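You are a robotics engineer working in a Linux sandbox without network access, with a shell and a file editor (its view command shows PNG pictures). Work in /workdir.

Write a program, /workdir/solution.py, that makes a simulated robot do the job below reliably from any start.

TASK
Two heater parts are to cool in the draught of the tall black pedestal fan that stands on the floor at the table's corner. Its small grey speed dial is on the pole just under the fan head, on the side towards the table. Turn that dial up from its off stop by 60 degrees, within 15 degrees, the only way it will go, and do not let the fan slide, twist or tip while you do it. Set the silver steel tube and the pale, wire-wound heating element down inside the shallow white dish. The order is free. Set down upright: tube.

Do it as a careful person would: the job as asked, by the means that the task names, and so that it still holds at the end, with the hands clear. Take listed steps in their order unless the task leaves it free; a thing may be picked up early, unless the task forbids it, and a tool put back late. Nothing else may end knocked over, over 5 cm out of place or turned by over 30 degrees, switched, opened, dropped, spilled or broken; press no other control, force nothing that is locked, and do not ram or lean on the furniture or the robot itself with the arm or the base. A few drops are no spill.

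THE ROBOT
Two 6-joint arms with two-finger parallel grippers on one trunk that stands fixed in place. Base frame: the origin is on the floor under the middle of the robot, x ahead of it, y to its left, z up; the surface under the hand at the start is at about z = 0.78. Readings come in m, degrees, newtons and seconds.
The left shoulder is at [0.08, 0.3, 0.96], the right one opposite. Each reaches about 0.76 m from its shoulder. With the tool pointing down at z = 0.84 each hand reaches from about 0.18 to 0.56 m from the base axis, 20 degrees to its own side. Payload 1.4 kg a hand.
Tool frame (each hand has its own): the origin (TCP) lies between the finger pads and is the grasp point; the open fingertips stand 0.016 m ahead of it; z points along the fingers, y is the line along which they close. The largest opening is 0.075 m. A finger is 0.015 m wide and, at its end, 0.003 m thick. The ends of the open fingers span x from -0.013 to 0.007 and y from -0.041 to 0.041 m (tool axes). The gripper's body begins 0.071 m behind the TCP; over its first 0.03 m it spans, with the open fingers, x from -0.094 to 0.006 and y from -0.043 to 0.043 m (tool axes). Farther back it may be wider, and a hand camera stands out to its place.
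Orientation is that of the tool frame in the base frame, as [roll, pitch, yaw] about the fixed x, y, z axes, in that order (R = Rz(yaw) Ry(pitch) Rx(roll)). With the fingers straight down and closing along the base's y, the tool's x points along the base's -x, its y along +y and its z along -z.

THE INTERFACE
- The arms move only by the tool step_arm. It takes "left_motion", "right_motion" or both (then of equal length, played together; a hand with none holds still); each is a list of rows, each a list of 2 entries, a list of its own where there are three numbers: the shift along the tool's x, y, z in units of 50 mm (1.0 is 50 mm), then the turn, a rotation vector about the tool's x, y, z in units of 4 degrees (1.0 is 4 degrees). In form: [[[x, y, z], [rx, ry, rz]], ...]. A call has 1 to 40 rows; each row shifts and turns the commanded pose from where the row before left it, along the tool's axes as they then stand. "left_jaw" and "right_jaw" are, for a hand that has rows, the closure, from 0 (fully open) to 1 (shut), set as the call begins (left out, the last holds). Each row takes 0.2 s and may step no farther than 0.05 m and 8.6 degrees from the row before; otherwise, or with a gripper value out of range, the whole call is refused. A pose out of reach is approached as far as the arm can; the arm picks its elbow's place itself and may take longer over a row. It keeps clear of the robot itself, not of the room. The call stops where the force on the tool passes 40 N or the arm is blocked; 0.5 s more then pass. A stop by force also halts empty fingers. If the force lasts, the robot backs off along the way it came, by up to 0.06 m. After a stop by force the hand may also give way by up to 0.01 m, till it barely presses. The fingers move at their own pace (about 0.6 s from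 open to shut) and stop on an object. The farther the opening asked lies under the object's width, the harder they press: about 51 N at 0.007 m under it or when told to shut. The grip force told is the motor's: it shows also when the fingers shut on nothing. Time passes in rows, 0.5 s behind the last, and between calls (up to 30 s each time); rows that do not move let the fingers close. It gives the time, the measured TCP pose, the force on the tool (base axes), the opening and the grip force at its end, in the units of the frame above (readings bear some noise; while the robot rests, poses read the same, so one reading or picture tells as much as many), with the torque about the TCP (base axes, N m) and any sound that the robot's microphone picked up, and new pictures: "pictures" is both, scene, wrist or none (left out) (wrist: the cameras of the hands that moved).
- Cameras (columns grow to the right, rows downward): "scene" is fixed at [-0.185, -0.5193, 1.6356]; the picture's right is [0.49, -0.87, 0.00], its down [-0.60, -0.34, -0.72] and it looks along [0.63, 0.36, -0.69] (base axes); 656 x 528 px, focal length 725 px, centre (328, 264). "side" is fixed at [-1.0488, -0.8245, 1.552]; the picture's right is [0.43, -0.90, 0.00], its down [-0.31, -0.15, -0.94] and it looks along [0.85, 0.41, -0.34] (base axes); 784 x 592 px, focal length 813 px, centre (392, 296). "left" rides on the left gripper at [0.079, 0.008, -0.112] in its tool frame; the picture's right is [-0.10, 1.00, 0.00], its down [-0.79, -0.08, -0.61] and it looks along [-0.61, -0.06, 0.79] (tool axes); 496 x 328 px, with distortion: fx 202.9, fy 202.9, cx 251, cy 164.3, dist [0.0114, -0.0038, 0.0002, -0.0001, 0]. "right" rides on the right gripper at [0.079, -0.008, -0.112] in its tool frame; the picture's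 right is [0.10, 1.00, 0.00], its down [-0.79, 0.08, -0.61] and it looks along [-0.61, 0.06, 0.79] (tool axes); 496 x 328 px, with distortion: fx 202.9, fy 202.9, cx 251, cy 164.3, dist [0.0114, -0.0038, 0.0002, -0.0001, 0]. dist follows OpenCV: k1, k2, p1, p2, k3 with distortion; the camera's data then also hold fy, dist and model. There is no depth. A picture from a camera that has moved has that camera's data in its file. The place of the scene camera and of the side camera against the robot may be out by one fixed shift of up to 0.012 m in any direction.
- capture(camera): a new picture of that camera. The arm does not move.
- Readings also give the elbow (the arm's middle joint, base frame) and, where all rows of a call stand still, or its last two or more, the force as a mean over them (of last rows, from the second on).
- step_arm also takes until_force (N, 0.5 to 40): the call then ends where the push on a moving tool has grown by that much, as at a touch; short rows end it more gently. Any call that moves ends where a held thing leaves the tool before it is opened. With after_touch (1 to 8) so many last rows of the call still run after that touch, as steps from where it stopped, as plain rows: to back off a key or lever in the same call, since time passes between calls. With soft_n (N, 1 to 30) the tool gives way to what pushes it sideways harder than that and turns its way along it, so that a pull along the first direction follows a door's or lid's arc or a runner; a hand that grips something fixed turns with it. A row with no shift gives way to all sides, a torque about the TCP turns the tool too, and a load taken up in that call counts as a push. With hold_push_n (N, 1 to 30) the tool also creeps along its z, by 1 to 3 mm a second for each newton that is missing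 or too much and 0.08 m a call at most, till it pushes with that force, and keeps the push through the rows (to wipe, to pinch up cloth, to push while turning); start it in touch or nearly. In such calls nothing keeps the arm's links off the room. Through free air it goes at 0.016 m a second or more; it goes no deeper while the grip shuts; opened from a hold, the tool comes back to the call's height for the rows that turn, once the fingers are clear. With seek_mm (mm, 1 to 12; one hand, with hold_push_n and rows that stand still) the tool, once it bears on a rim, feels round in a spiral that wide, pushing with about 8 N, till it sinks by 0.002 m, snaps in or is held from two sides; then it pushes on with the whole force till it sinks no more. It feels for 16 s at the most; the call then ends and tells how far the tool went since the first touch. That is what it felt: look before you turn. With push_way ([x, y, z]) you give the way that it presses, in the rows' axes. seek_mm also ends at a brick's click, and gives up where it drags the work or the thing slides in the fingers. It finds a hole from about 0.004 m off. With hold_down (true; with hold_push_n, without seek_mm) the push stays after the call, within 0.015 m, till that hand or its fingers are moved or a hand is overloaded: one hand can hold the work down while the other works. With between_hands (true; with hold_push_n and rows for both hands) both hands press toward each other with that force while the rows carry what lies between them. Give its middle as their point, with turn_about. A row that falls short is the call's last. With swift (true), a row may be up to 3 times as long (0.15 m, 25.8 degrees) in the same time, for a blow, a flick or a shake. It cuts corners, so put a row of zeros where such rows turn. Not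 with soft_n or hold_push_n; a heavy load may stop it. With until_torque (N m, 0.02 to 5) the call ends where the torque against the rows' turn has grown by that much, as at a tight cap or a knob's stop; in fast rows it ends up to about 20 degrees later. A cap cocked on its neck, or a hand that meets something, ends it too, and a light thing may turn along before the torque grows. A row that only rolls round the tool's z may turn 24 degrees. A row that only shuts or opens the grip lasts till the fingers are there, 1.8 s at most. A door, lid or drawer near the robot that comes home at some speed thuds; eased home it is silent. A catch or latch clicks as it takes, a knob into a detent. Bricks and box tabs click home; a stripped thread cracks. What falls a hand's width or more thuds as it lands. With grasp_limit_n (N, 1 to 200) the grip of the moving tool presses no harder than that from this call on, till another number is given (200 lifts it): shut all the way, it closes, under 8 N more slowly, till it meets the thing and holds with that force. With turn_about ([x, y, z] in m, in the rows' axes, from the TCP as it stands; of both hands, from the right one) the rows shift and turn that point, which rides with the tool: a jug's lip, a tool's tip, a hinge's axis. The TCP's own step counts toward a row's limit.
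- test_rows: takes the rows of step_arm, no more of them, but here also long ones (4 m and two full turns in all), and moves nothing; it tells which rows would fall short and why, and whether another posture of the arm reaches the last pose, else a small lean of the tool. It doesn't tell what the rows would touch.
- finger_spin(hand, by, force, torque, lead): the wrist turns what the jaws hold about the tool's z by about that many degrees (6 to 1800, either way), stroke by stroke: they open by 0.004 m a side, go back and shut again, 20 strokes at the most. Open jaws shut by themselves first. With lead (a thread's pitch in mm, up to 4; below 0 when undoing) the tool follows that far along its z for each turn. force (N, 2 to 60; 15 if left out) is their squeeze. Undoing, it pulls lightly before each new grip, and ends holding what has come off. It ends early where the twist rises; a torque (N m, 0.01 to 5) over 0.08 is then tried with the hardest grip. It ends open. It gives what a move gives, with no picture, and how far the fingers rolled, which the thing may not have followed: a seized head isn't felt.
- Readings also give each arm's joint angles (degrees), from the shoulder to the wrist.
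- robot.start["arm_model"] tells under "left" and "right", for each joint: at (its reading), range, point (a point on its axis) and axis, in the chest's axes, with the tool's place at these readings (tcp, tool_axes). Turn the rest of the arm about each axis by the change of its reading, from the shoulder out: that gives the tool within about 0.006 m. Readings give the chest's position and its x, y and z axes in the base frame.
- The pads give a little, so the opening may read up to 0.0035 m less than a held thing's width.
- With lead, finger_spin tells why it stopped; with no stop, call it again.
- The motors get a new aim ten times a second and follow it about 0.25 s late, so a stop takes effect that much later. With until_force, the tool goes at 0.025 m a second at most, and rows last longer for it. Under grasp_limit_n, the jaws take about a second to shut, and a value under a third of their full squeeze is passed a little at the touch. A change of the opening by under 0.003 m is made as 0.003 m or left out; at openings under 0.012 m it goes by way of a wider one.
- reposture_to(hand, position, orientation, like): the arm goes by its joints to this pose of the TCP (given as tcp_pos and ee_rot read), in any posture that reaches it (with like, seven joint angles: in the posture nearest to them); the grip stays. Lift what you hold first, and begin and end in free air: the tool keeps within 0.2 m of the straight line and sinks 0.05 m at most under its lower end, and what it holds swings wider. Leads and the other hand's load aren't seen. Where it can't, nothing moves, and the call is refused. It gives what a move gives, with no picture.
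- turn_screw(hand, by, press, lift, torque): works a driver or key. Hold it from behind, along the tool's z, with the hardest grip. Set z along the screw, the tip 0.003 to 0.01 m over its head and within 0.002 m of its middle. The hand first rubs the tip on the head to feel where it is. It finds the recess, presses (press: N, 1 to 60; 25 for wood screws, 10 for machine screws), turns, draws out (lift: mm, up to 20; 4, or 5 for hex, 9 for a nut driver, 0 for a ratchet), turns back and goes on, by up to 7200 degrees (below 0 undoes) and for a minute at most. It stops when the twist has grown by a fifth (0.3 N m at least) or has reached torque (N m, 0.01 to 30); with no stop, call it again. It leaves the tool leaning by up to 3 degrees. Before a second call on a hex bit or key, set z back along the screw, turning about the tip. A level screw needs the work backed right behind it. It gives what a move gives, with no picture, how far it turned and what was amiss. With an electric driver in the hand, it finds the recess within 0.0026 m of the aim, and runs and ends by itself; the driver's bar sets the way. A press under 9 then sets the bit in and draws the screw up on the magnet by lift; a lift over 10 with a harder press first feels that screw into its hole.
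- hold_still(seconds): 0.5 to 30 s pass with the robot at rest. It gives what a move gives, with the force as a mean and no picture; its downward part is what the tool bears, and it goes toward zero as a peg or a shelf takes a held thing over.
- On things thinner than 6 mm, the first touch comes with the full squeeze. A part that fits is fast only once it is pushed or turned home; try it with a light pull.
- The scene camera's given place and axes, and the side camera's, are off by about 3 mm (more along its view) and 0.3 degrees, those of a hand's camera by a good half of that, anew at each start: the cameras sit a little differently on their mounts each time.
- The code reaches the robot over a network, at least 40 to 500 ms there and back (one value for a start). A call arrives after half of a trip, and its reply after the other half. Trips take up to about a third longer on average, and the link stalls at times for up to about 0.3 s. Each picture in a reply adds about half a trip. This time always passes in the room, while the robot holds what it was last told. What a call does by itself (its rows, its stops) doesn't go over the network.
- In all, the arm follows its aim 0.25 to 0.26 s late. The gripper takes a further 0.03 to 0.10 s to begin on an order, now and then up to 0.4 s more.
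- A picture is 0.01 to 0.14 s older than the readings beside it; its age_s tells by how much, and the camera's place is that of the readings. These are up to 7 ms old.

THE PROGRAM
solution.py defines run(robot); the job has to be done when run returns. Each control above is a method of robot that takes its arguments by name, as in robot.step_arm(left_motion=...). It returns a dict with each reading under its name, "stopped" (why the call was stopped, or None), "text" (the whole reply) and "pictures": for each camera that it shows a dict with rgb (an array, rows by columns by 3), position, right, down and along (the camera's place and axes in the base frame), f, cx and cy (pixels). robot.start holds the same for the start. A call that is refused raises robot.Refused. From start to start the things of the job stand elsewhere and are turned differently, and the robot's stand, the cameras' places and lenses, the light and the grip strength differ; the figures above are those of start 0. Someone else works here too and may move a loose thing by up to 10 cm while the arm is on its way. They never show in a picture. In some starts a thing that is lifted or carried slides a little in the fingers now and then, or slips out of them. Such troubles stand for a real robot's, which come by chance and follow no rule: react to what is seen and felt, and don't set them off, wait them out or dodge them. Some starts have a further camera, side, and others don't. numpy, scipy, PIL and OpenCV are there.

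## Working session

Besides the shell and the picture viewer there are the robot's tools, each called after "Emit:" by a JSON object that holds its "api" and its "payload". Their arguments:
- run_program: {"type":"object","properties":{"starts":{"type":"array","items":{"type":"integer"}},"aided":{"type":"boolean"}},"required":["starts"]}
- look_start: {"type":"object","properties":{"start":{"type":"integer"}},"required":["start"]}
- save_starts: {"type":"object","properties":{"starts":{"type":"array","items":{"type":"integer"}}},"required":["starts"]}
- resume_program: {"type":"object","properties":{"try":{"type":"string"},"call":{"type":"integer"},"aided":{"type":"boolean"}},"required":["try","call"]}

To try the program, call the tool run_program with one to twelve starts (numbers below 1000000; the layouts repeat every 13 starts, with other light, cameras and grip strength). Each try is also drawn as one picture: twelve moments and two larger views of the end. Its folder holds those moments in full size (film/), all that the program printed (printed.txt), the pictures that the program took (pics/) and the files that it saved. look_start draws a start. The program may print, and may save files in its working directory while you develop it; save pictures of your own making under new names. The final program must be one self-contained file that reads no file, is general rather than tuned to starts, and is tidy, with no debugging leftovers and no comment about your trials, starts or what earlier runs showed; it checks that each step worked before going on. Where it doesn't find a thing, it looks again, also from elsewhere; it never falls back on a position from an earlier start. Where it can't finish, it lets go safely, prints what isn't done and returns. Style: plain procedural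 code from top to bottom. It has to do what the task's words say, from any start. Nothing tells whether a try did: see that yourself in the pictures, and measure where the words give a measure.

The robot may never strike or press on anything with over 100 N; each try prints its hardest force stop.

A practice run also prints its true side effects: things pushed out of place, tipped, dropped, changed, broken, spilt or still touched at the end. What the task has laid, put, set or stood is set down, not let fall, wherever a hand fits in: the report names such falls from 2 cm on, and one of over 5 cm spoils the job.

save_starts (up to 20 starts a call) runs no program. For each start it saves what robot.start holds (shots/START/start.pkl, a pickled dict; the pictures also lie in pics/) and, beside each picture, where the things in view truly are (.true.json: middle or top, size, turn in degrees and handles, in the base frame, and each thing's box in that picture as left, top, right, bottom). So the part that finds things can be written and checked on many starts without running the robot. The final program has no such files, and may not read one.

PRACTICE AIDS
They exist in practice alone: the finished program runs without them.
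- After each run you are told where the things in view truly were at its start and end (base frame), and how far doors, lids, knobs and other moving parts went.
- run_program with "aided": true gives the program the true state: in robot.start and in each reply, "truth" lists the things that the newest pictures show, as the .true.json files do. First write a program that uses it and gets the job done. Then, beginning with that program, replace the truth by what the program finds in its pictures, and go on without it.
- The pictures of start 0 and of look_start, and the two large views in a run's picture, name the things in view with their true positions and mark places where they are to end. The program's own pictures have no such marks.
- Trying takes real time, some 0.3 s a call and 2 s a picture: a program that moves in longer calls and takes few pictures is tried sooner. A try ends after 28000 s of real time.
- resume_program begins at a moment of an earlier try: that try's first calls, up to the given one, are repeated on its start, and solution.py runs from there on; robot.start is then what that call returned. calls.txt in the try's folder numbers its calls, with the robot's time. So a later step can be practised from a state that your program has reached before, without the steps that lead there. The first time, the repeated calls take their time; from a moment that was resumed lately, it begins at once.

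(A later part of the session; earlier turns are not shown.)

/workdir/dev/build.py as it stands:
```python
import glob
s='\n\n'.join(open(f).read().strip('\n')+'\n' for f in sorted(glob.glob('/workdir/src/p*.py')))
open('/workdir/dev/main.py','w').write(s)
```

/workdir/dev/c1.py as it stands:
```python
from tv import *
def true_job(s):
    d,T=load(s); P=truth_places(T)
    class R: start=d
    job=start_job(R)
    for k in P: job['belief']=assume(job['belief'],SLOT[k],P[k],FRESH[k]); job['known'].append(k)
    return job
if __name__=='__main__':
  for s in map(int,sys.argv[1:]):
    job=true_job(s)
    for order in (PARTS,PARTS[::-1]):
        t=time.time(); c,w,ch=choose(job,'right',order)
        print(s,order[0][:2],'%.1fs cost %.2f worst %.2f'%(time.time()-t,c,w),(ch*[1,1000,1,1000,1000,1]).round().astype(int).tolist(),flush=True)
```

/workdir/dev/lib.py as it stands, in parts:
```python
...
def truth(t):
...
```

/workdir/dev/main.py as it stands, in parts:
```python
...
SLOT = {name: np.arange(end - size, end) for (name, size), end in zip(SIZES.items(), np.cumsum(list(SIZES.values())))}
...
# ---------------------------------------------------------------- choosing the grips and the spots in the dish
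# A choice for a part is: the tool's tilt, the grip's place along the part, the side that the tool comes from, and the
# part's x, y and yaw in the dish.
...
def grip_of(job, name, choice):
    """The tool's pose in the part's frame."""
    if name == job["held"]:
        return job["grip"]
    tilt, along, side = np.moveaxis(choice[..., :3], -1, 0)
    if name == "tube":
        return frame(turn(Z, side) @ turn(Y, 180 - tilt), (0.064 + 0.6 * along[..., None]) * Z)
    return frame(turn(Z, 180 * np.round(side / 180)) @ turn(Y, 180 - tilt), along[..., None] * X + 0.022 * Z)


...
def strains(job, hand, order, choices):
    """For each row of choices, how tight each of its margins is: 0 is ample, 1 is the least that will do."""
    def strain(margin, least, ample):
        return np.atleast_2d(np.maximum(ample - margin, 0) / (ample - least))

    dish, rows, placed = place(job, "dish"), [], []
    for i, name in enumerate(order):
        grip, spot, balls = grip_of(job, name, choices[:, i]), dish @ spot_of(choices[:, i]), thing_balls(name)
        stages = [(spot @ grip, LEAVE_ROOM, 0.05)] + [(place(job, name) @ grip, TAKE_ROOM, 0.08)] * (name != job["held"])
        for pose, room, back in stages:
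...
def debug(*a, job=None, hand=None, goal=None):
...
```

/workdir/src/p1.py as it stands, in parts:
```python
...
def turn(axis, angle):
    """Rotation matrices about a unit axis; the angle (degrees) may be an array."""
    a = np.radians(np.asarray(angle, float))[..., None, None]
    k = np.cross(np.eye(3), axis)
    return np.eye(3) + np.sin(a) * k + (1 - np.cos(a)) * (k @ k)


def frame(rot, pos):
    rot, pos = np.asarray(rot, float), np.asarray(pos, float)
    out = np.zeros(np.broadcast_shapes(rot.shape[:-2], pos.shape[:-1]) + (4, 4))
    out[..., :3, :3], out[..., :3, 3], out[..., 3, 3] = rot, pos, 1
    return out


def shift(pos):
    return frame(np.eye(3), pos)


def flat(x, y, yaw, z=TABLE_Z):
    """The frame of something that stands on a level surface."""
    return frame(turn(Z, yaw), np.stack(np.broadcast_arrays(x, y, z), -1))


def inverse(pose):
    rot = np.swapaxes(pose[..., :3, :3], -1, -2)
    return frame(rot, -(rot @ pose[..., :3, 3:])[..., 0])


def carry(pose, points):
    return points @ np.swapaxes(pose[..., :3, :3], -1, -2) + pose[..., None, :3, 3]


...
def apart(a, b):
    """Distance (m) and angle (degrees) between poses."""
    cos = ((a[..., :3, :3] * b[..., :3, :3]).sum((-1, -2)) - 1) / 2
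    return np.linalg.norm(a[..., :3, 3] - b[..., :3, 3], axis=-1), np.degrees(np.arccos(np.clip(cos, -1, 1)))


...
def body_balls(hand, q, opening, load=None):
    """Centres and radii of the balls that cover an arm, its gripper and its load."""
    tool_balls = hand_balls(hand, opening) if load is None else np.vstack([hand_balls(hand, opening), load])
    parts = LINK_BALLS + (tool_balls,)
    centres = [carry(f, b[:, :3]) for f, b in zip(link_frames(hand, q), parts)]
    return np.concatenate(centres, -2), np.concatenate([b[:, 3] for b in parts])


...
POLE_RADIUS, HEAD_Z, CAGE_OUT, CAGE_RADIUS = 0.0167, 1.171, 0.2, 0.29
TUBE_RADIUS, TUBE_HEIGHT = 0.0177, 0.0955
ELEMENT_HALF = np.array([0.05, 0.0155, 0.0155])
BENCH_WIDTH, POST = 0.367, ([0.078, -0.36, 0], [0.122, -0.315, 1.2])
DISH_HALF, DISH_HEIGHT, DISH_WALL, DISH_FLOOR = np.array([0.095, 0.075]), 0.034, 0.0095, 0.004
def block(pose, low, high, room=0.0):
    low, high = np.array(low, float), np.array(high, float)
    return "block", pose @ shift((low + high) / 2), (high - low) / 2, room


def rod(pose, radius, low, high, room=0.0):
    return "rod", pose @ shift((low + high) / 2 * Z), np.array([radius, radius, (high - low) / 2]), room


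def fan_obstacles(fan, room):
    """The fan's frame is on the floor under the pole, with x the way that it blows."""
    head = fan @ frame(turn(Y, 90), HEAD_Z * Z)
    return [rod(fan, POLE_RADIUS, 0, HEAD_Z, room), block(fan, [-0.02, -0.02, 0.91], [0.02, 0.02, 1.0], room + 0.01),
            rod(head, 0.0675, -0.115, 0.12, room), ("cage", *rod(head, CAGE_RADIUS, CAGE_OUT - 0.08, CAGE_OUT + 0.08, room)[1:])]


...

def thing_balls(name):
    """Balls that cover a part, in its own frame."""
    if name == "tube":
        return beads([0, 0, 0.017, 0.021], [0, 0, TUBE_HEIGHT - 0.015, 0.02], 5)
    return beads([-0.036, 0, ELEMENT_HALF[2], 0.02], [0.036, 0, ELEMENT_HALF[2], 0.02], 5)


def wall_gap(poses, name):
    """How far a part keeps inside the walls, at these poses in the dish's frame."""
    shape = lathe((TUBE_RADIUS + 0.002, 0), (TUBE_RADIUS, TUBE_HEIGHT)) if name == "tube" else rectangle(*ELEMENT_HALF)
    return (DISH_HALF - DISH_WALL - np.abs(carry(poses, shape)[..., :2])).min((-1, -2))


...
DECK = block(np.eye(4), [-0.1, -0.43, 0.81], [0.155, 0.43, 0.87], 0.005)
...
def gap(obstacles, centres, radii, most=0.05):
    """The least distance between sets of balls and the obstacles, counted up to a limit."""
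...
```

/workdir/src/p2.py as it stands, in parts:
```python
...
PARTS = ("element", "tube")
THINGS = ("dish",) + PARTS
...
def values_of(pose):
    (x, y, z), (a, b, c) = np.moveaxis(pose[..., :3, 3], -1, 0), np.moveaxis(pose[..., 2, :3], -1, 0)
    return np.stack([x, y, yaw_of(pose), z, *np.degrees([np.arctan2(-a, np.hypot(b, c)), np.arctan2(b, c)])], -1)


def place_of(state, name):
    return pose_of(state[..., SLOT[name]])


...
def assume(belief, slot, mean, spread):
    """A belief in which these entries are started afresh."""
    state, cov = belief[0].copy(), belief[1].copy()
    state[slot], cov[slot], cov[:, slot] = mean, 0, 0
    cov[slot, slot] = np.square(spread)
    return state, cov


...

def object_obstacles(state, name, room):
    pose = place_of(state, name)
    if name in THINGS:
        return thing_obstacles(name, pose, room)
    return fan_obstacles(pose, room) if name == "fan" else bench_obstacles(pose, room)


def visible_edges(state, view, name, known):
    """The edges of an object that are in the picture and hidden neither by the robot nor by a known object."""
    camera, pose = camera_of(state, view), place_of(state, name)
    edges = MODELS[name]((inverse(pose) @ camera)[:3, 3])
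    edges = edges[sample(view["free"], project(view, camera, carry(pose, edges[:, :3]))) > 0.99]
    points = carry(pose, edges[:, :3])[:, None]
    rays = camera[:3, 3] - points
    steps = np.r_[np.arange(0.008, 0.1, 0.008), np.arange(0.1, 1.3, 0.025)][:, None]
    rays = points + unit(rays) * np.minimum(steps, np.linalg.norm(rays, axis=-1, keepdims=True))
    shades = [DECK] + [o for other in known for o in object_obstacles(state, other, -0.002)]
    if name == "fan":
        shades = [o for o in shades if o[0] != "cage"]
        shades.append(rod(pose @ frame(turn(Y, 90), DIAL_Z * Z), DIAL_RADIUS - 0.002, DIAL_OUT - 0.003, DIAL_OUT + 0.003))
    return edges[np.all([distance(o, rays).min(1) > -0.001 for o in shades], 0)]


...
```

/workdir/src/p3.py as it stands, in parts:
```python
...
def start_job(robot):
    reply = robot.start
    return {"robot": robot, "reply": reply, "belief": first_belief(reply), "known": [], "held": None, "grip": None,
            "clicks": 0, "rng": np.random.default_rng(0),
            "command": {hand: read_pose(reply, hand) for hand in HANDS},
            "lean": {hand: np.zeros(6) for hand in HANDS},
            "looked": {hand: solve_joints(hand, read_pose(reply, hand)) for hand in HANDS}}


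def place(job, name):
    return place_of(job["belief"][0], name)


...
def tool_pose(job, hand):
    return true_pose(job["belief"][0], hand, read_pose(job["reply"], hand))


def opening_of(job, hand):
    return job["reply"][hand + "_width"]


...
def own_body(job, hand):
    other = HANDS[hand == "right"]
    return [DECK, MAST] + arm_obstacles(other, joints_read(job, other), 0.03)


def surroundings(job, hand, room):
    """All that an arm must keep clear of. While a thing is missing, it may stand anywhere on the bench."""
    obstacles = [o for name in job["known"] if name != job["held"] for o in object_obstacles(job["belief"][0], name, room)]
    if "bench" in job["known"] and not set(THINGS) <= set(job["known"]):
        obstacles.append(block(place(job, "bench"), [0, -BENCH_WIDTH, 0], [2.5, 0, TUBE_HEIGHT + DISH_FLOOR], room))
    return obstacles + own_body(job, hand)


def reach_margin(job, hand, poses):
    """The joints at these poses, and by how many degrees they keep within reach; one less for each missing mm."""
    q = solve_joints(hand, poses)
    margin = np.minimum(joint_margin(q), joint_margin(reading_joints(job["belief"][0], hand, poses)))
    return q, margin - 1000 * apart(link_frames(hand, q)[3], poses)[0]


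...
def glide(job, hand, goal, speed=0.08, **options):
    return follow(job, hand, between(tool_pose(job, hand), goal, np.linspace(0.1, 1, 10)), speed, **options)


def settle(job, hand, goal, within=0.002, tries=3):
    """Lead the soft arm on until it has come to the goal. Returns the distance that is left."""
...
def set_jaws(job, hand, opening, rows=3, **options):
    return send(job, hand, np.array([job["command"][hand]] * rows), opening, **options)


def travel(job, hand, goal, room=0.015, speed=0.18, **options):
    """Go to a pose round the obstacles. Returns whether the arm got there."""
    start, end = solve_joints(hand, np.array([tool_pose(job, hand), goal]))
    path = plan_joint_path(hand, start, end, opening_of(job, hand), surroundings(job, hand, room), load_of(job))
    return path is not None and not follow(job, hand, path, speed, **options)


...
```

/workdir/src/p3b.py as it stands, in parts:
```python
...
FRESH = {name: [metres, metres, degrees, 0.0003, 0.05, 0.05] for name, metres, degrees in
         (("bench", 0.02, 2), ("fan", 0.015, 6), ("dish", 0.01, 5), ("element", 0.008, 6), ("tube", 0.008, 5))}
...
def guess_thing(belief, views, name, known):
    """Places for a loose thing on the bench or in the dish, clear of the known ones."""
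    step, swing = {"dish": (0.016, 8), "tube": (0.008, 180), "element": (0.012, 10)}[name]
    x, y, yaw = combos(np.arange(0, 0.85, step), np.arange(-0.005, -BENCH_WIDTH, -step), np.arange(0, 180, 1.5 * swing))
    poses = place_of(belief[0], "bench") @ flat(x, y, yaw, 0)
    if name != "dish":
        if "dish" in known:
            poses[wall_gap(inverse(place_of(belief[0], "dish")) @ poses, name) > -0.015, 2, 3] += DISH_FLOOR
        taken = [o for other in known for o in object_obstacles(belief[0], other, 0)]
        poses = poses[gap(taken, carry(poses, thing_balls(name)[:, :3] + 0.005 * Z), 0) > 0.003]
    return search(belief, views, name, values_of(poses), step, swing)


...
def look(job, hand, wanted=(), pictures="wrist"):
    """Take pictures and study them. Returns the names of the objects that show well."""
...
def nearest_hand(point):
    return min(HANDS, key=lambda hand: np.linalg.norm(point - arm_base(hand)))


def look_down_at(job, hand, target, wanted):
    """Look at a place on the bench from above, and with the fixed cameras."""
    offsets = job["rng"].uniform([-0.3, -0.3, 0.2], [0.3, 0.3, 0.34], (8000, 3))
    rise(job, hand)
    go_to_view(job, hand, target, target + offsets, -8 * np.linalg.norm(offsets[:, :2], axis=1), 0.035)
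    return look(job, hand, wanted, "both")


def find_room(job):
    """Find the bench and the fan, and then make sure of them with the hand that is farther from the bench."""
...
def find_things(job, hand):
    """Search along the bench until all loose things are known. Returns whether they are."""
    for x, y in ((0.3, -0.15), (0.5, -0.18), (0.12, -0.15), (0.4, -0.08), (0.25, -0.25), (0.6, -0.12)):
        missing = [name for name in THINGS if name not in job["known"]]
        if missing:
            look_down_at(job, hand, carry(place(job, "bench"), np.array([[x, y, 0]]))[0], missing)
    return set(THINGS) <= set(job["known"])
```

```bash
cd /workdir; python - <<'E'
p=open('src/p1.py').read()
a=p.index('def fan_obstacles'); b=p.index('def thing_balls')
p=p[:a]+'''def object_obstacles(name, pose, room):
    """The fan's frame is on the floor under the pole, with x the way that it blows. The bench's is at the corner of its
    top, with x along the edge that faces the fan. A loose thing's is in the middle of its underside."""
    if name == "fan":
        head = pose @ frame(turn(Y, 90), HEAD_Z * Z)
        return [rod(pose, POLE_RADIUS, 0, HEAD_Z, room), block(pose, [-0.02, -0.02, 0.91], [0.02, 0.02, 1.0], room + 0.01),
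                rod(head, 0.0675, -0.115, 0.12, room), ("cage", *rod(head, CAGE_RADIUS, CAGE_OUT - 0.08, CAGE_OUT + 0.08, room)[1:])]
    if name == "bench":
        return [block(pose, [0, -1.2, -0.8], [2.5, 0, 0]), block(pose, *POST, room),
                block(pose, [0, -0.9, 0.48], [2.5, -0.327, 0.55], room)]
    if name == "tube":
        return [rod(pose, TUBE_RADIUS + 0.001, 0, TUBE_HEIGHT, room)]
    if name == "element":
        return [block(pose, -ELEMENT_HALF * [1, 1, 0], ELEMENT_HALF * [1, 1, 2], room)]
    (a, b), w, h = DISH_HALF, DISH_WALL, DISH_HEIGHT
    return [block(pose, [-a, -b, 0], [a, w - b, h], room), block(pose, [-a, b - w, 0], [a, b, h], room),
            block(pose, [-a, -b, 0], [w - a, b, h], room), block(pose, [a - w, -b, 0], [a, b, h], room)]


'''+p[b:]
open('src/p1.py','w').write(p)
p=open('src/p2.py').read()
a=p.index('def object_obstacles'); b=p.index('def visible_edges')
p=p[:a]+'''def obstacles_of(state, names, room):
    return [obstacle for name in names for obstacle in object_obstacles(name, place_of(state, name), room)]


'''+p[b:]
p=p.replace("[DECK] + [o for other in known for o in object_obstacles(state, other, -0.002)]","[DECK] + obstacles_of(state, known, -0.002)")
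open('src/p2.py','w').write(p)
p=open('src/p3.py').read()
p=p.replace('''[o for name in job["known"] if name != job["held"] for o in object_obstacles(job["belief"][0], name, room)]''','''obstacles_of(job["belief"][0], [name for name in job["known"] if name != job["held"]], room)''')
open('src/p3.py','w').write(p)
p=open('src/p3b.py').read()
p=p.replace('''        taken = [o for other in known for o in object_obstacles(belief[0], other, 0)]
        poses = poses[gap(taken, ''','''        poses = poses[gap(obstacles_of(belief[0], known, 0), ''')
open('src/p3b.py','w').write(p)
E
cat > src/p5.py <<'E'
# ---------------------------------------------------------------- choosing the grips and the spots
# A step takes a part to the dish, or to a spot on the bench where it can be gripped better. Six numbers from -1 to 1
# choose how: the tool's tilt, the grip's place along the part, the side that the tool comes from, the spot's x, y, yaw.

PART_WIDTH = {"element": 0.028, "tube": 2 * TUBE_RADIUS}
TAKE_ROOM, LEAVE_ROOM, HOVER = 0.028, 0.02, 0.048
MARGINS = {"fan": (0.012, 0.05), "bench": (0.005, 0.035), "dish": (0.002, 0.025), "element": (0.004, 0.035), "tube": (0.005, 0.04)}


def grip_of(name, choice):
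    """The tool's pose in the part's frame."""
    tilt, along, side = 70 * choice[..., 0], choice[..., 1:2], 180 * choice[..., 2]
    if name == "tube":
        return frame(turn(Z, side) @ turn(Y, 180 - tilt), (0.064 + 0.018 * along) * Z)
    return frame(turn(Z, 180 * np.round(side / 180)) @ turn(Y, 180 - tilt), 0.03 * along * X + 0.022 * Z)


def spot_of(job, goal, choice):
    x, y, yaw = np.moveaxis(choice[..., 3:], -1, 0)
    if goal == "dish":
        return place(job, goal) @ flat(0.07 * x, 0.05 * y, 180 * yaw, DISH_FLOOR)
    return place(job, goal) @ flat(0.35 + 0.27 * x, 0.1 * y - 0.18, 180 * yaw, 0)


def backed(pose, metres):
    return pose @ shift(-metres * Z)


def strains(job, hand, steps, choices):
    """For each row of choices, how tight each of its margins is: 0 is ample, 1 is the least that will do."""
    def strain(margin, least, ample):
        return np.maximum(ample - margin, 0) / (ample - least)

    def room_from(other, centres, radii):
        return gap(object_obstacles(other, np.eye(4), 0), carry(inverse(where[other]), centres), radii)

    where, rows = {name: place(job, name) for name in job["known"]}, []
    for index, ((name, goal), choice) in enumerate(zip(steps, np.swapaxes(choices, 0, 1))):
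        in_hand, others = index == 0 and name == job["held"], [other for other in where if other != name]
        grip, spot, balls = job["grip"] if in_hand else grip_of(name, choice), spot_of(job, goal, choice), thing_balls(name)
        for pose, room, back in [(spot @ grip, LEAVE_ROOM, 0.05)] + [(where[name] @ grip, TAKE_ROOM, 0.08)] * (not in_hand):
            poses = np.array([pose, shift(HOVER * Z) @ pose, backed(pose, back)])
            q, margin = reach_margin(job, hand, poses)
            centres, radii = body_balls(hand, q, PART_WIDTH[name] + room)
            fingertips = np.linalg.norm(centres - poses[..., None, :3, 3], axis=-1, keepdims=True) < 0.045
            rows += [strain(margin.min(0), 5, 35), strain(gap(own_body(job, hand), centres, radii).min(0), 0, 0.04)]
            for other in others:
                points = centres + 0.025 * Z * fingertips if other == "bench" else centres
                rows.append(strain(room_from(other, points, radii).min(0), *MARGINS[other]))
        for other in [other for other in others if other in THINGS and other != goal]:
            rows.append(strain(room_from(other, carry(spot, balls[:, :3]), balls[:, 3]), *MARGINS[other]))
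        walls = wall_gap(inverse(where["dish"]) @ spot, name)
        rows += [strain(walls, 0.004, 0.028) if goal == "dish" else strain(-walls, 0, 0.05), 0.7 * np.abs(choice[:, 1])]
        where[name] = spot
    return np.transpose(rows)


def choose(job, hand, steps, seed=None, rounds=50):
    """Breed the best choices for these steps. Returns their cost, their tightest strain, and themselves."""
    rng = job["rng"]
    brood = rng.uniform(-1, 1, (600, len(steps), 6)) if seed is None else seed[None]
    pool, costs = brood[:0], np.zeros(0)
    for niche in np.linspace(0.9 if seed is None else 0, -0.3, rounds):
        pool, costs = np.concatenate([pool, brood]), np.r_[costs, (strains(job, hand, steps, brood) ** 3).sum(1)]
        pool, costs = pool[np.argsort(costs)[:200]], np.sort(costs)[:200]
        outdone = np.tril(np.abs(pool[:, None] - pool).max((2, 3)) < niche, -1).any(1)
        pool, costs = pool[~outdone][:24], costs[~outdone][:24]
        parents = np.where(rng.random((200, len(steps))) < 0.15, *rng.integers(len(pool), size=(2, 200, 1)))
        sizes = np.exp(rng.uniform(-4, 0.3, (200, len(steps), 1))) * (rng.random((200, len(steps), 6)) < 0.4)
        brood = pool[parents, np.arange(len(steps))] + sizes * rng.normal(size=sizes.shape)
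        brood[..., 2::3] = (brood[..., 2::3] + 1) % 2 - 1
        brood = brood.clip(-1, 1)
    return costs[0], strains(job, hand, steps, pool[:1]).max(), pool[0]


def plan_steps(job, hand, parts):
    """The steps and choices that get these parts into the dish with the most room; None if there is too little."""
    direct = [[(name, "dish") for name in order] for order in sorted({tuple(parts), tuple(parts[::-1])})]
    plans = []
    for options in (direct, [[(name, "bench")] + steps for name in parts for steps in direct]):
        for steps in options:
            cost, tightest, choices = choose(job, hand, steps)
            debug("plan", steps, round(cost, 2), round(tightest, 2), choices.round(2).tolist())
            plans.append((cost + 0.8 * len(steps) + 0.3 * (steps[-1][0] == "element"), tightest, steps, choices))
        cost, tightest, steps, choices = min(plans, key=lambda plan: plan[0] + 5 * (plan[1] > 1))
        if tightest < 0.85:
            break
    return (steps, choices) if tightest < 1.1 else None
E
cd dev; python build.py; cat > c2.py <<'E'
from c1 import *
main.debug=lambda *a,**k: print('   ',' '.join(x[:2]+'>'+y[:2] for x,y in a[1]),*a[2:4],flush=True)
for s in map(int,sys.argv[1:]):
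    job=true_job(s); t=time.time(); r=plan_steps(job,'right',PARTS)
    print(s,'%.0fs'%(time.time()-t),r and ([x[:2]+'>'+y[:2] for x,y in r[0]],(r[1]*[70,30,180,70,50,180]).round().astype(int).tolist()),flush=True)
E
export OMP_NUM_THREADS=1 OPENBLAS_NUM_THREADS=1; (python c2.py 0 1 2 3 4 6 8 > /tmp/o1 2>&1 &  python c2.py 5 7 9 10 11 12 > /tmp/o2 2>&1; wait); cat /tmp/o1 /tmp/o2
```

```text
    el>di tu>di 0.73 0.62
    tu>di el>di 0.99 0.65
0 7s (['el>di', 'tu>di'], [[-4, 4, -39, -17, -1, 139], [-15, 5, 172, 45, 28, -174]])
    el>di tu>di 4.42 1.29
    tu>di el>di 4.89 1.27
    el>be el>di tu>di 1.89 0.71
    el>be tu>di el>di 1.91 0.64
    tu>be el>di tu>di 4.36 1.31
    tu>be tu>di el>di 4.83 1.31
1 29s (['el>be', 'el>di', 'tu>di'], [[-8, 17, 34, -63, 27, -156], [49, 26, -107, 16, -26, 6], [65, 8, 82, 10, 30, 94]])
    el>di tu>di 0.66 0.76
    tu>di el>di 0.97 0.75
2 6s (['el>di', 'tu>di'], [[20, 9, 160, -25, 0, -123], [40, 9, 57, 40, -22, -14]])
    el>di tu>di 0.35 0.58
    tu>di el>di 0.48 0.48
3 7s (['el>di', 'tu>di'], [[-6, 12, -163, -22, 0, -132], [34, 8, 92, 44, -23, 173]])
    el>di tu>di 0.2 0.49
    tu>di el>di 0.42 0.57
4 6s (['el>di', 'tu>di'], [[45, -8, -20, 25, 0, 53], [54, -7, -157, -42, 20, -130]])
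    el>di tu>di 1.26 0.72
    tu>di el>di 1.33 0.65
6 6s (['el>di', 'tu>di'], [[32, 1, -15, 27, -1, 52], [41, 2, 129, -42, 17, -16]])
    el>di tu>di 0.67 0.73
    tu>di el>di 0.98 0.75
8 6s (['el>di', 'tu>di'], [[17, 6, -154, 25, 1, -50], [38, 8, 52, -39, -23, 126]])
    el>di tu>di 8.66 1.72
    tu>di el>di 8.71 1.63
    el>be el>di tu>di 3.15 0.93
    el>be tu>di el>di 2.56 0.94
    tu>be el>di tu>di 9.49 1.63
    tu>be tu>di el>di 9.76 1.65
5 27s (['el>be', 'tu>di', 'el>di'], [[20, 13, -18, -69, 25, -21], [68, 22, 27, -45, -9, 100], [52, -21, -3, 38, -2, 90]])
    el>di tu>di 1.85 0.92
    tu>di el>di 1.18 0.61
7 6s (['tu>di', 'el>di'], [[65, 8, 58, 45, 30, -101], [49, -9, -66, -22, 1, -47]])
    el>di tu>di 0.23 0.53
    tu>di el>di 0.63 0.63
9 6s (['el>di', 'tu>di'], [[27, 2, -34, 27, 0, 90], [34, 5, 180, -42, -8, -63]])
    el>di tu>di 0.17 0.41
    tu>di el>di 0.49 0.56
10 8s (['el>di', 'tu>di'], [[33, -4, 77, -21, 0, -47], [44, 4, 105, 44, 24, -102]])
    el>di tu>di 0.63 0.54
    tu>di el>di 0.62 0.58
11 6s (['el>di', 'tu>di'], [[32, -14, 67, -12, 16, 15], [54, -1, 130, 47, -28, -141]])
    el>di tu>di 3.67 1.38
    tu>di el>di 1.07 0.62
12 7s (['tu>di', 'el>di'], [[63, 17, 18, -47, -12, 79], [48, 26, -129, 38, 0, -90]])
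```

```bash
cd /workdir; cat > src/p6.py <<'E'
# ---------------------------------------------------------------- taking a part and setting it down


def near(a, b, metres, degrees):
    distance, angle = apart(a, b)
    return distance < metres and angle < degrees


def holding(job, hand):
    """Whether the part is still between the fingers. One that has slipped out must be searched for."""
    name = job["held"]
    if name is not None and abs(opening_of(job, hand) - PART_WIDTH[name]) > 0.008:
        debug("dropped", job=job, hand=hand)
        job["held"], job["known"] = None, [other for other in job["known"] if other != name]
    return job["held"] is not None


def take(job, hand, name, grip):
    """Grip a part and lift it. Returns whether it hangs in the fingers."""
    planned, opening = place(job, name) @ grip, PART_WIDTH[name] + TAKE_ROOM
    if not travel(job, hand, backed(planned, 0.08), opening=opening):
        return False
    for back in (0.035, 0, 0):
        seen = name in look(job, hand, [name])
        goal = place(job, name) @ grip
        debug("take", back, seen, job=job, hand=hand, goal=goal)
        if not seen or not near(goal, planned, 0.02, 10) or settle(job, hand, backed(goal, back), 0.003) > 0.007:
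            glide(job, hand, backed(planned, 0.08), 0.05)
            return False
    set_jaws(job, hand, 0, 7, grasp_limit_n=25)
    debug("shut", job=job, hand=hand, goal=goal)
    if abs(opening_of(job, hand) - PART_WIDTH[name]) > 0.006:
        set_jaws(job, hand, opening)
        glide(job, hand, backed(planned, 0.08), 0.05)
        return False
    job["held"], job["grip"] = name, inverse(place(job, name)) @ tool_pose(job, hand)
    glide(job, hand, shift(HOVER * Z) @ goal, 0.05)
    debug("lifted", job=job, hand=hand, goal=goal)
    return holding(job, hand)


def lower_and_let_go(job, hand, spot):
    name, goal = job["held"], shift(-0.002 * Z) @ spot @ job["grip"]
    glide(job, hand, goal, 0.025)
    debug("down", job=job, hand=hand, goal=goal)
    if tool_pose(job, hand)[2, 3] > goal[2, 3] + 0.003:
        glide(job, hand, goal, 0.025)
        debug("down", job=job, hand=hand, goal=goal)
    if holding(job, hand):
        job["held"], job["belief"] = None, assume(job["belief"], SLOT[name], values_of(spot), FRESH[name])
    set_jaws(job, hand, PART_WIDTH[name] + LEAVE_ROOM, 4)
    debug("open", job=job, hand=hand, goal=goal)
    glide(job, hand, backed(tool_pose(job, hand), 0.06), 0.04)


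def put(job, hand, steps, choices):
    """Carry the held part low over the bench to its spot, watching it and the dish, and set it down."""
    name, heights = steps[0][0], [HOVER, 0.014]
    for _ in range(8):
        look(job, hand, ["dish"])
        if not holding(job, hand):
            return
        if "dish" not in job["known"]:
            find_things(job, hand)
            continue
        if strains(job, hand, steps, choices[None]).max() > 0.95 or len(heights) == 2:
            _, tightest, choices = choose(job, hand, steps, choices, 15)
            if tightest > 1.1:
                _, tightest, choices = choose(job, hand, steps)
            debug("spot", tightest, choices.round(2).tolist())
        spot = spot_of(job, steps[0][1], choices[0])
        goal, now = spot @ job["grip"], tool_pose(job, hand)
        debug("put", heights, job=job, hand=hand, goal=goal)
        if not near(shift((now - goal)[2, 3] * Z) @ goal, now, 0.02 if heights else 0.01, 15):
            if now[2, 3] < goal[2, 3] + HOVER - 0.015:
                glide(job, hand, shift((goal - now + HOVER)[2, 3] * Z) @ now, 0.05)
            travel(job, hand, shift(HOVER * Z) @ goal, 0.008, 0.1)
            heights = [0.014]
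        elif heights:
            settle(job, hand, shift(heights[-1] * Z) @ goal)
            heights = []
        else:
            return lower_and_let_go(job, hand, spot)


def in_dish(job, name):
    if name not in job["known"] or "dish" not in job["known"]:
        return False
    pose = inverse(place(job, "dish")) @ place(job, name)
    return wall_gap(pose, name) > -0.004 and pose[2, 2] > 0.98 and pose[2, 3] < DISH_FLOOR + 0.005


def move_parts(job):
    """Bring both parts into the dish, and see them there."""
    for _ in range(12):
        hand = nearest_hand(carry(place(job, "bench"), np.array([[0.3, -0.18, 0]]))[0])
        find_things(job, hand)
        if "dish" not in job["known"]:
            return
        seen = look_down_at(job, hand, place(job, "dish")[:3, 3], THINGS)
        parts = [name for name in PARTS if name in job["known"] and not in_dish(job, name)]
        if set(job["expected"]) - set(job["known"]):
            continue
        if not parts:
            return
        plan = plan_steps(job, hand, parts)
        if plan is None:
            return
        steps, choices = plan
        if take(job, hand, steps[0][0], grip_of(steps[0][0], choices[0])):
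            put(job, hand, steps, choices)
E
python - <<'E'
p=open('/workdir/src/p3.py').read()
p=p.replace('''"known": [], "held": None, "grip": None,
            "clicks": 0,''','''"known": [], "expected": THINGS,
            "held": None, "grip": None, "clicks": 0,''')
p=p.replace('not set(THINGS) <= set(job["known"])','set(job["expected"]) - set(job["known"])')
open('/workdir/src/p3.py','w').write(p)
p=open('/workdir/src/p3b.py').read()
p=p.replace('''"""Search along the bench until all loose things are known. Returns whether they are."""''','''"""Search along the bench for the loose things that are missing; give up those that are nowhere to be seen."""''')
p=p.replace('''missing = [name for name in THINGS if name not in job["known"]]''','''missing = [name for name in job["expected"] if name not in job["known"]]''')
p=p.replace('''    return set(THINGS) <= set(job["known"])
''','''    job["expected"] = [name for name in THINGS if name in job["known"]]
''')
open('/workdir/src/p3b.py','w').write(p)
E
cat > src/p9.py <<'E'
def debug(*a, job=None, hand=None, goal=None):
    if job is not None:
        r = job["reply"]
        a += ("t", r["t"], r["stopped"], "F", r[hand + "_contact_force"], "w", r[hand + "_width"], r[hand + "_finger_force"], r.get("heard", ""))
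        if goal is not None:
            now = tool_pose(job, hand)
            a += ("off", ((now[:3, 3] - goal[:3, 3]) * 1000).round(1), round(float(apart(goal, now)[1]), 1))
    print(*a, file=open("debug.txt", "a"))
E
cat > dev/ex.py <<'E'
import sys; sys.path.insert(0,'/workdir/dev')
from tv import *
import traceback
class Rec:
    """logs calls, and the belief after each look"""
    def __init__(s,robot):
        s.r=robot; s.start=robot.start; s.Refused=robot.Refused; s.log=[('start',{},robot.start)]; s.looks=[]
    def __getattr__(s,n):
        f=getattr(s.r,n)
        def g(**k):
            r=f(**k); s.log.append((n,k,r)); return r
        return g
    def save(s):
        pickle.dump(s.log,open('log.pkl','wb')); pickle.dump(s.looks,open('looks.pkl','wb'))
def instrument(nodside=False):
    study0=main.study
    def study(job,views,wanted=()):
        R=job['robot']; before={k:v for k,v in job.items() if k not in('robot','reply')}; before=pickle.loads(pickle.dumps(before))
        out=study0(job,views,wanted); st=job['belief'][0]
        R.looks.append(dict(call=len(R.log)-1,before=before,state=st,known=list(job['known']),held=job['held'],wanted=list(wanted),seen=out))
        T=truth(job['reply'].get('truth',[])); s=''
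        for k in THINGS:
            if k in T and k in job['known']:
                c=carry(place(job,k),np.array([[0,0,{'tube':.0475,'element':.0155,'dish':.017}[k]]]))[0]
                s+=' %s %s'%(k[:2],((c-T[k]['centre'])*1000).round().astype(int).tolist())
        debug('LOOK',len(R.looks)-1,'call',len(R.log)-1,'t',job['reply']['t'],'seen',[n[:2] for n in out],s)
        return out
    main.study=study
E
cat > solution.py <<'E'
import sys; sys.path.insert(0,'/workdir/dev')
from ex import *
def run(robot):
    robot=Rec(robot); instrument(); job=start_job(robot)
    try:
        find_room(job)
        move_parts(job)
        print([in_dish(job,n) for n in PARTS])
    except Exception: traceback.print_exc(file=sys.stdout)
    finally: robot.save()
E
cd dev; python build.py; python -c "import ex"
```

```text
(no output)
```

Emit:
{"api": "run_program", "payload": {"starts": [9], "aided": true}}

```text
start 9: the program ran to its end; ended at 239 s after 67 calls; force stops 0; side effects: none; picture: runs/009_start9/film.png
truly, at the start (base frame, m): second line fan speed dial middle [0.623, 0.06, 0.955], turned to 0.0 degrees (shut 0.0, open 180.0); returned heating element middle [0.436, -0.337, 0.795], turned 13.0 degrees; counting dish top [0.619, -0.423, 0.784], turned -120.0 degrees; sample heater tube middle [0.472, -0.46, 0.827], turned 127.0 degrees; counting dish middle [0.619, -0.423, 0.797], turned -120.0 degrees
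truly, at the end (base frame, m): second line fan speed dial middle [0.623, 0.06, 0.955], turned to 0.0 degrees (shut 0.0, open 180.0); returned heating element middle [0.609, -0.447, 0.799], turned -30.0 degrees; counting dish top [0.619, -0.423, 0.784], turned -120.0 degrees; sample heater tube middle [0.628, -0.377, 0.831], turned 143.0 degrees; counting dish middle [0.619, -0.423, 0.797], turned -120.0 degrees; second line fan rotor middle [0.7, -0.073, 1.17], turned to -0.0 degrees (shut 0.0, open 360.0); second line fan head middle [0.691, -0.057, 1.17], turned to 0.1 degrees (shut -12.0, open 16.0)
truly, parts that move: second line fan speed dial turns from 0 (shut) to 180 (open) degrees: 0 at the start, 0 to 0 on the way, 0 at the end; second line fan rotor turns from 0 (shut) to 360 (open) degrees: -0 at the start, -0 to -0 on the way, -0 at the end; second line fan head turns from -12 (shut) to 16 (open) degrees: 0.1 at the start, 0.1 to 0.1 on the way, 0.1 at the end
[np.True_, np.True_]
```

```bash
cd /workdir
cut -c1-230 runs/009_start9/debug.txt | sed 's/np.float64//g' | tail -n +12
```

```text
find dish [ 0.617 -0.425 59.928  0.78   0.015 -0.003] 178 [320. 466.] [178, 178, 178, 178]
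tally {'bench': [191.0, 265.0], 'fan': [446.0, 620.0], 'dish': [319.0, 465.0]}
find element [ 0.433 -0.337 13.268  0.78   0.017 -0.006] 81 [131. 160.] [81, 23, 22, 27]
tally {'bench': [187.0, 263.0], 'fan': [445.0, 619.0], 'dish': [319.0, 465.0], 'element': [129.0, 161.0]}
find tube [  0.47   -0.461 -34.872   0.78    0.019  -0.012] 94 [159. 214.] [92, 94, 93, 93]
tally {'bench': [188.0, 264.0], 'fan': [445.0, 619.0], 'dish': [318.0, 452.0], 'element': [129.0, 161.0], 'tube': [157.0, 214.0]}
LOOK 1 call 2 t 12.8 seen ['be', 'fa', 'di', 'el', 'tu']  di [-2, -2, 0] el [-3, 0, 0] tu [-2, -1, 0]
tally {'bench': [83.0, 105.0], 'fan': [106.0, 166.0], 'dish': [184.0, 223.0], 'element': [77.0, 94.0], 'tube': [50.0, 72.0]}
find tube [  0.47   -0.462 180.339   0.78    0.013  -0.021] 29 [51. 72.] [29, 29, 28, 27]
LOOK 2 call 5 t 45.6 seen ['be', 'fa', 'di', 'el', 'tu']  di [-2, -2, 0] el [-2, 0, 0] tu [-1, -2, 0]
plan [('element', 'dish'), ('tube', 'dish')] 0.25 0.54 [[0.33, -0.31, -0.17, -0.44, -0.0, -0.51], [0.5, 0.21, 0.33, 0.59, 0.14, -0.63]]
plan [('tube', 'dish'), ('element', 'dish')] 0.69 0.58 [[0.5, 0.38, -0.24, -0.73, -0.61, -0.2], [0.44, 0.08, -0.23, 0.49, -0.0, -0.46]]
tally {'bench': [23.0, 28.0], 'fan': [75.0, 121.0], 'dish': [19.0, 58.0], 'element': [49.0, 69.0], 'tube': [45.0, 70.0]}
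LOOK 3 call 7 t 60.4 seen ['be', 'fa', 'el', 'tu']  di [-2, -1, 0] el [-3, 0, 0] tu [-1, -1, 0]
take 0.035 True t 60.4 None F [3.0, -0.6, -0.3] w 0.056 0.0  off [-30.6  -6.7  74.6] 0.3
tally {'bench': [15.0, 21.0], 'fan': [74.0, 104.0], 'dish': [15.0, 45.0], 'element': [47.0, 69.0], 'tube': [45.0, 70.0]}
find element [ 0.432 -0.337 14.005  0.78   0.02  -0.017] 27 [48. 69.] [27, 4, 5, 4]
LOOK 4 call 9 t 64.6 seen ['be', 'fa', 'el', 'tu']  di [-2, -1, 0] el [-4, 0, 0] tu [-1, -1, 0]
take 0 True t 64.6 None F [0.6, -0.7, 2.0] w 0.056 0.0  off [-11.1  -4.3  33. ] 0.8
tally {'bench': [9.0, 12.0], 'fan': [56.0, 84.0], 'dish': [5.0, 26.0], 'element': [23.0, 28.0], 'tube': [24.0, 51.0]}
LOOK 5 call 11 t 69.4 seen ['fa', 'el', 'tu']  di [-2, -1, 0] el [-4, 1, 0] tu [-1, 0, 0]
take 0 True t 69.4 None F [-2.2, -0.4, 0.7] w 0.056 0.0  off [ 0.5 -0.3 -0.2] 0.4
shut t 73.8 None F [-1.5, 0.2, 0.8] w 0.0304 22.0  off [ 2.5  0.4 -0.9] 0.4
lifted t 76.0 None F [0.4, 0.5, -2.5] w 0.0304 21.9  off [-3.6 -0.2 45.1] 0.9
grip [5. 9.] [-0.1 -3.2 -2.5  0.4 -0.4 -0.2]
tally {'bench': [4.0, 5.0], 'fan': [75.0, 108.0], 'dish': [19.0, 51.0], 'tube': [46.0, 70.0]}
find dish [ 0.622 -0.4   67.879  0.78   0.025 -0.002] 3 [29. 83.] [3, -12, -6, -8]
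LOOK 6 call 14 t 77.1 seen ['fa', 'tu']  di [-2, -1, 0] el [-4, 0, 0] tu [-1, 0, 0]
spot 0.5232702618065443 [[0.18, -0.1, -0.22, -0.42, -0.0, -0.5], [0.55, 0.14, 0.35, 0.57, 0.31, -0.62]]
put [0.048, 0.014] t 77.1 None F [-0.5, 0.2, -2.1] w 0.0304 22.6  off [-175.9  107.6   42.4] 45.5
grip [30. 37.] [ 2.   0.5 -0.3 -3.1  0.6 -0.1]
tally {'bench': [31.0, 34.0], 'fan': [0.0, 0.0], 'dish': [62.0, 100.0], 'tube': [0.0, 0.0]}
find dish [ 0.617 -0.422 59.853  0.78   0.026 -0.002] 33 [ 63. 100.] [33, 33, 32, 5]
LOOK 7 call 16 t 84.9 seen ['be', 'di']  di [-2, 0, 0] el [-1, 0, -1] tu [-1, 0, 0]
put [0.014] t 84.9 None F [-7.4, 2.1, -0.6] w 0.0304 22.1  off [ 2.3 -1.5 46.1] 1.0
grip [30. 45.] [-1.3 -2.1  0.3 -0.1 -1.2 -4.5]
tally {'bench': [28.0, 33.0], 'fan': [0.0, 0.0], 'dish': [61.0, 101.0], 'tube': [4.0, 4.0]}
find dish [ 0.617 -0.422 59.952  0.78   0.025 -0.001] 30 [ 61. 101.] [30, 30, 9, 12]
LOOK 8 call 18 t 89.7 seen ['be', 'di']  di [-2, 1, 0] el [-2, 2, -1] tu [-1, 0, 0]
put [] t 89.7 None F [6.4, -1.8, -0.7] w 0.0304 22.3  off [-3.4 -0.6 12.4] 4.7
down t 93.0 None F [-5.5, 1.9, 0.2] w 0.0304 21.7  off [ 1.7 -0.1  2.6] 0.4
open t 94.8 None F [-6.9, 2.5, 0.3] w 0.0484 0.1  off [ 3.8 -1.3  3.1] 0.9
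tally {'bench': [70.0, 86.0], 'fan': [149.0, 221.0], 'dish': [112.0, 139.0], 'element': [51.0, 81.0], 'tube': [63.0, 111.0]}
find element [ 0.983 -0.662 -0.433  0.78   0.011 -0.031] 6 [15. 28.] [5, 5, -2, 6]
find tube [   0.471   -0.461 -132.85     0.78     0.011   -0.032] 32 [ 66. 112.] [31, 31, 31, 32]
LOOK 9 call 24 t 104.6 seen ['be', 'fa', 'di', 'el', 'tu']  di [-1, -1, 0] el [-2, 0, 0] tu [-1, -1, 0]
plan [('tube', 'dish')] 0.01 0.15 [[0.57, -0.02, 0.36, 0.58, -0.37, -0.63]]
tally {'bench': [25.0, 30.0], 'fan': [42.0, 65.0], 'dish': [50.0, 105.0], 'element': [50.0, 65.0], 'tube': [41.0, 71.0]}
find tube [ 0.47  -0.461 34.676  0.78   0.006 -0.032] 21 [42. 70.] [21, 20, 21, 20]
LOOK 10 call 26 t 117.3 seen ['be', 'fa', 'di', 'el', 'tu']  di [-1, -1, 0] el [-2, -1, 0] tu [-2, -1, 0]
take 0.035 True t 117.3 None F [2.7, -1.7, 0.2] w 0.0635 0.1  off [-43.7 -25.6  60. ] 0.5
tally {'bench': [18.0, 24.0], 'fan': [47.0, 66.0], 'dish': [36.0, 84.0], 'element': [23.0, 55.0], 'tube': [37.0, 71.0]}
find tube [ 0.47  -0.461 97.182  0.78   0.002 -0.03 ] 16 [37. 70.] [16, 10, 15, 14]
LOOK 11 call 28 t 122.2 seen ['be', 'fa', 'tu']  di [-1, 0, 0] el [-3, -1, 0] tu [-2, -1, 0]
take 0 True t 122.2 None F [-1.0, -0.8, 1.4] w 0.0635 0.0  off [-18.9 -13.4  27.8] 0.6
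tally {'bench': [13.0, 17.0], 'fan': [44.0, 60.0], 'dish': [30.0, 71.0], 'element': [13.0, 30.0], 'tube': [27.0, 71.0]}
find tube [ 0.479 -0.302 59.792  0.78  -0.001 -0.031] 14 [26. 39.] [3, 3, 14, 2]
LOOK 12 call 32 t 130.0 seen ['be', 'fa']  di [-1, 0, 0] el [-3, -1, 0] tu [-2, -1, 0]
take 0 False t 130.0 None F [3.3, -2.0, -1.4] w 0.0635 0.1  off [-4.2  2.9 -3.2] 1.1
tally {'bench': [100.0, 118.0], 'fan': [99.0, 153.0], 'dish': [203.0, 236.0], 'element': [101.0, 139.0], 'tube': [51.0, 76.0]}
find element [  0.608  -0.448 150.114   0.784   0.017   0.032] 59 [100. 138.] [58, 59, 11, 30]
find tube [  0.471  -0.461 -97.958   0.78    0.002  -0.037] 28 [50. 72.] [28, 28, 28, 28]
LOOK 13 call 35 t 140.7 seen ['be', 'fa', 'di', 'el', 'tu']  di [-1, -1, 0] el [-2, -1, 0] tu [-1, -1, 0]
plan [('tube', 'dish')] 0.01 0.16 [[0.57, 0.01, 0.34, 0.59, -0.38, -0.63]]
tally {'bench': [23.0, 32.0], 'fan': [47.0, 75.0], 'dish': [49.0, 106.0], 'element': [51.0, 67.0], 'tube': [45.0, 71.0]}
find tube [  0.47   -0.461 -72.573   0.78   -0.005  -0.039] 24 [45. 72.] [23, 23, 8, 24]
LOOK 14 call 37 t 151.3 seen ['be', 'fa', 'di', 'el', 'tu']  di [-1, -1, 0] el [-2, -1, 0] tu [-2, -1, 0]
take 0.035 True t 151.3 None F [0.6, 0.2, 1.7] w 0.0635 0.1  off [-44.3 -24.8  63.7] 0.5
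tally {'bench': [21.0, 27.0], 'fan': [52.0, 79.0], 'dish': [34.0, 86.0], 'element': [24.0, 55.0], 'tube': [34.0, 71.0]}
find tube [ 0.466 -0.301 43.292  0.78  -0.009 -0.036] 15 [37. 67.] [15, 6, 4, 4]
LOOK 15 call 39 t 156.4 seen ['be', 'fa', 'tu']  di [-1, 0, 0] el [-3, -1, 0] tu [-2, -1, 0]
take 0 True t 156.4 None F [-0.7, -0.9, 2.0] w 0.0635 0.0  off [-20.3 -12.8  24.8] 1.0
tally {'bench': [12.0, 18.0], 'fan': [51.0, 68.0], 'dish': [31.0, 73.0], 'element': [20.0, 35.0], 'tube': [29.0, 71.0]}
find tube [ 0.464 -0.466 56.128  0.78  -0.008 -0.036] 5 [28. 70.] [5, 5, 3, 3]
LOOK 16 call 43 t 164.0 seen ['be', 'fa', 'el']  di [-1, -1, 0] el [-2, 0, 0] tu [-2, -1, 0]
take 0 False t 164.0 None F [2.5, -1.3, -0.1] w 0.0635 0.0  off [ 0.1  1.5 -2.4] 0.6
tally {'bench': [41.0, 57.0], 'fan': [140.0, 207.0], 'dish': [123.0, 157.0], 'element': [65.0, 100.0], 'tube': [92.0, 142.0]}
find dish [ 0.618 -0.425 60.053  0.78   0.031 -0.028] 77 [125. 157.] [77, 77, 77, 77]
find element [  0.608  -0.448 149.904   0.784   0.028   0.028] 36 [ 67. 101.] [36, 23, 6, 6]
find tube [  0.471  -0.461 107.261   0.78   -0.007  -0.042] 51 [ 95. 143.] [51, 51, 51, 51]
LOOK 17 call 46 t 176.0 seen ['be', 'fa', 'di', 'el', 'tu']  di [-1, -1, 0] el [-1, 0, 0] tu [-2, -1, 0]
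plan [('tube', 'dish')] 0.01 0.16 [[0.57, -0.01, 0.35, 0.59, 0.43, -0.62]]
tally {'bench': [25.0, 34.0], 'fan': [47.0, 77.0], 'dish': [48.0, 106.0], 'element': [49.0, 63.0], 'tube': [42.0, 71.0]}
find tube [   0.469   -0.461 -143.52     0.78    -0.015   -0.04 ] 21 [43. 71.] [21, 20, 21, 21]
LOOK 18 call 48 t 190.7 seen ['be', 'fa', 'di', 'el', 'tu']  di [-1, -1, 0] el [-2, -1, 0] tu [-2, -1, 0]
take 0.035 True t 190.7 None F [-0.5, 0.5, 1.7] w 0.0635 0.0  off [-45.9 -22.4  61.7] 0.5
tally {'bench': [23.0, 26.0], 'fan': [52.0, 78.0], 'dish': [37.0, 86.0], 'element': [21.0, 55.0], 'tube': [35.0, 71.0]}
find tube [ 0.469 -0.461 20.707  0.78  -0.014 -0.042] 13 [34. 70.] [7, 7, 13, 7]
LOOK 19 call 50 t 195.6 seen ['be', 'fa', 'tu']  di [-1, 0, 0] el [-2, 0, 0] tu [-2, -1, 0]
take 0 True t 195.6 None F [-2.0, 0.6, 2.1] w 0.0635 0.1  off [-20.4 -11.5  26.3] 0.4
tally {'bench': [13.0, 18.0], 'fan': [53.0, 81.0], 'dish': [30.0, 73.0], 'element': [21.0, 37.0], 'tube': [32.0, 71.0]}
find tube [ 0.464 -0.466 53.93   0.78  -0.017 -0.041] 12 [33. 70.] [12, 2, 11, -4]
LOOK 20 call 52 t 200.5 seen ['be', 'fa', 'el', 'tu']  di [-1, -1, 0] el [-1, 0, 0] tu [-2, -1, 0]
take 0 True t 200.5 None F [-3.7, 1.5, 0.6] w 0.0635 0.0  off [-1.1 -0.  -0.4] 0.6
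shut t 205.6 None F [-1.9, 2.0, 1.3] w 0.0377 22.5  off [ 0.9 -1.  -0.1] 0.8
lifted t 207.9 None F [0.0, 1.3, -3.1] w 0.0374 20.3  off [-3.2  1.8 44.7] 1.1
grip [24. 44.] [-3.4 -3.8 -0.3  0.3  3.3  1.5]
tally {'bench': [15.0, 16.0], 'fan': [74.0, 115.0], 'dish': [42.0, 75.0], 'element': [51.0, 70.0]}
find dish [ 0.619 -0.424 59.753  0.78   0.028 -0.036] 20 [43. 75.] [20, 10, 12, -4]
LOOK 21 call 55 t 208.9 seen ['be', 'fa', 'di', 'el']  di [-1, -1, 0] el [-2, 0, 0] tu [-6, -6, 0]
spot 0.14900770409526387 [[0.62, 0.0, 0.34, 0.59, 0.43, -0.46]]
put [0.048, 0.014] t 208.9 None F [-0.7, 1.1, -2.6] w 0.0374 20.9  off [-156.3  -84.5   40.4] 11.3
grip [16. 43.] [ 0.9 -0.5 -0.1  0.4 -1.1 -0.5]
tally {'bench': [27.0, 32.0], 'fan': [76.0, 129.0], 'dish': [30.0, 49.0], 'element': [0.0, 0.0]}
find dish [ 0.617 -0.423 59.743  0.78   0.026 -0.033] 15 [30. 49.] [15, 15, 15, 7]
LOOK 22 call 57 t 215.6 seen ['be', 'fa', 'di']  di [-2, -1, 0] el [-2, 0, 0] tu [-4, -3, 0]
put [0.014] t 215.6 None F [-2.5, 1.2, 0.0] w 0.0374 23.4  off [ 4.  -1.7 53.1] 1.1
grip [18. 44.] [ 0.7  0.7  0.1 -0.3  0.  -0.3]
tally {'bench': [33.0, 33.0], 'fan': [74.0, 115.0], 'dish': [39.0, 63.0], 'element': [22.0, 27.0]}
find dish [ 0.617 -0.424 60.021  0.78   0.026 -0.031] 19 [39. 63.] [18, 19, 19, 16]
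LOOK 23 call 61 t 223.2 seen ['be', 'fa', 'di', 'el']  di [-2, -1, 0] el [-3, 1, 0] tu [-5, -4, 1]
put [] t 223.2 None F [1.0, -0.6, -1.6] w 0.0374 23.3  off [-1.2  1.2 14.4] 0.6
down t 227.0 None F [-1.0, 0.2, 3.4] w 0.0374 23.3  off [0.8 0.2 1.6] 0.4
open t 228.8 None F [0.1, -1.1, 1.3] w 0.0554 0.0  off [ 1.  -0.8  1.6] 0.5
tally {'bench': [98.0, 113.0], 'fan': [102.0, 161.0], 'dish': [192.0, 221.0], 'element': [102.0, 139.0], 'tube': [60.0, 109.0]}
find element [  0.608  -0.448 149.738   0.784   0.037   0.032] 62 [104. 138.] [62, 61, 61, 27]
find tube [   0.626   -0.377 -146.794    0.784   -0.015   -0.048] 27 [ 61. 111.] [27, 27, 27, 12]
LOOK 24 call 67 t 239.0 seen ['be', 'fa', 'di', 'el', 'tu']  di [-2, -1, 0] el [-2, 0, 0] tu [-3, -1, 1]
```

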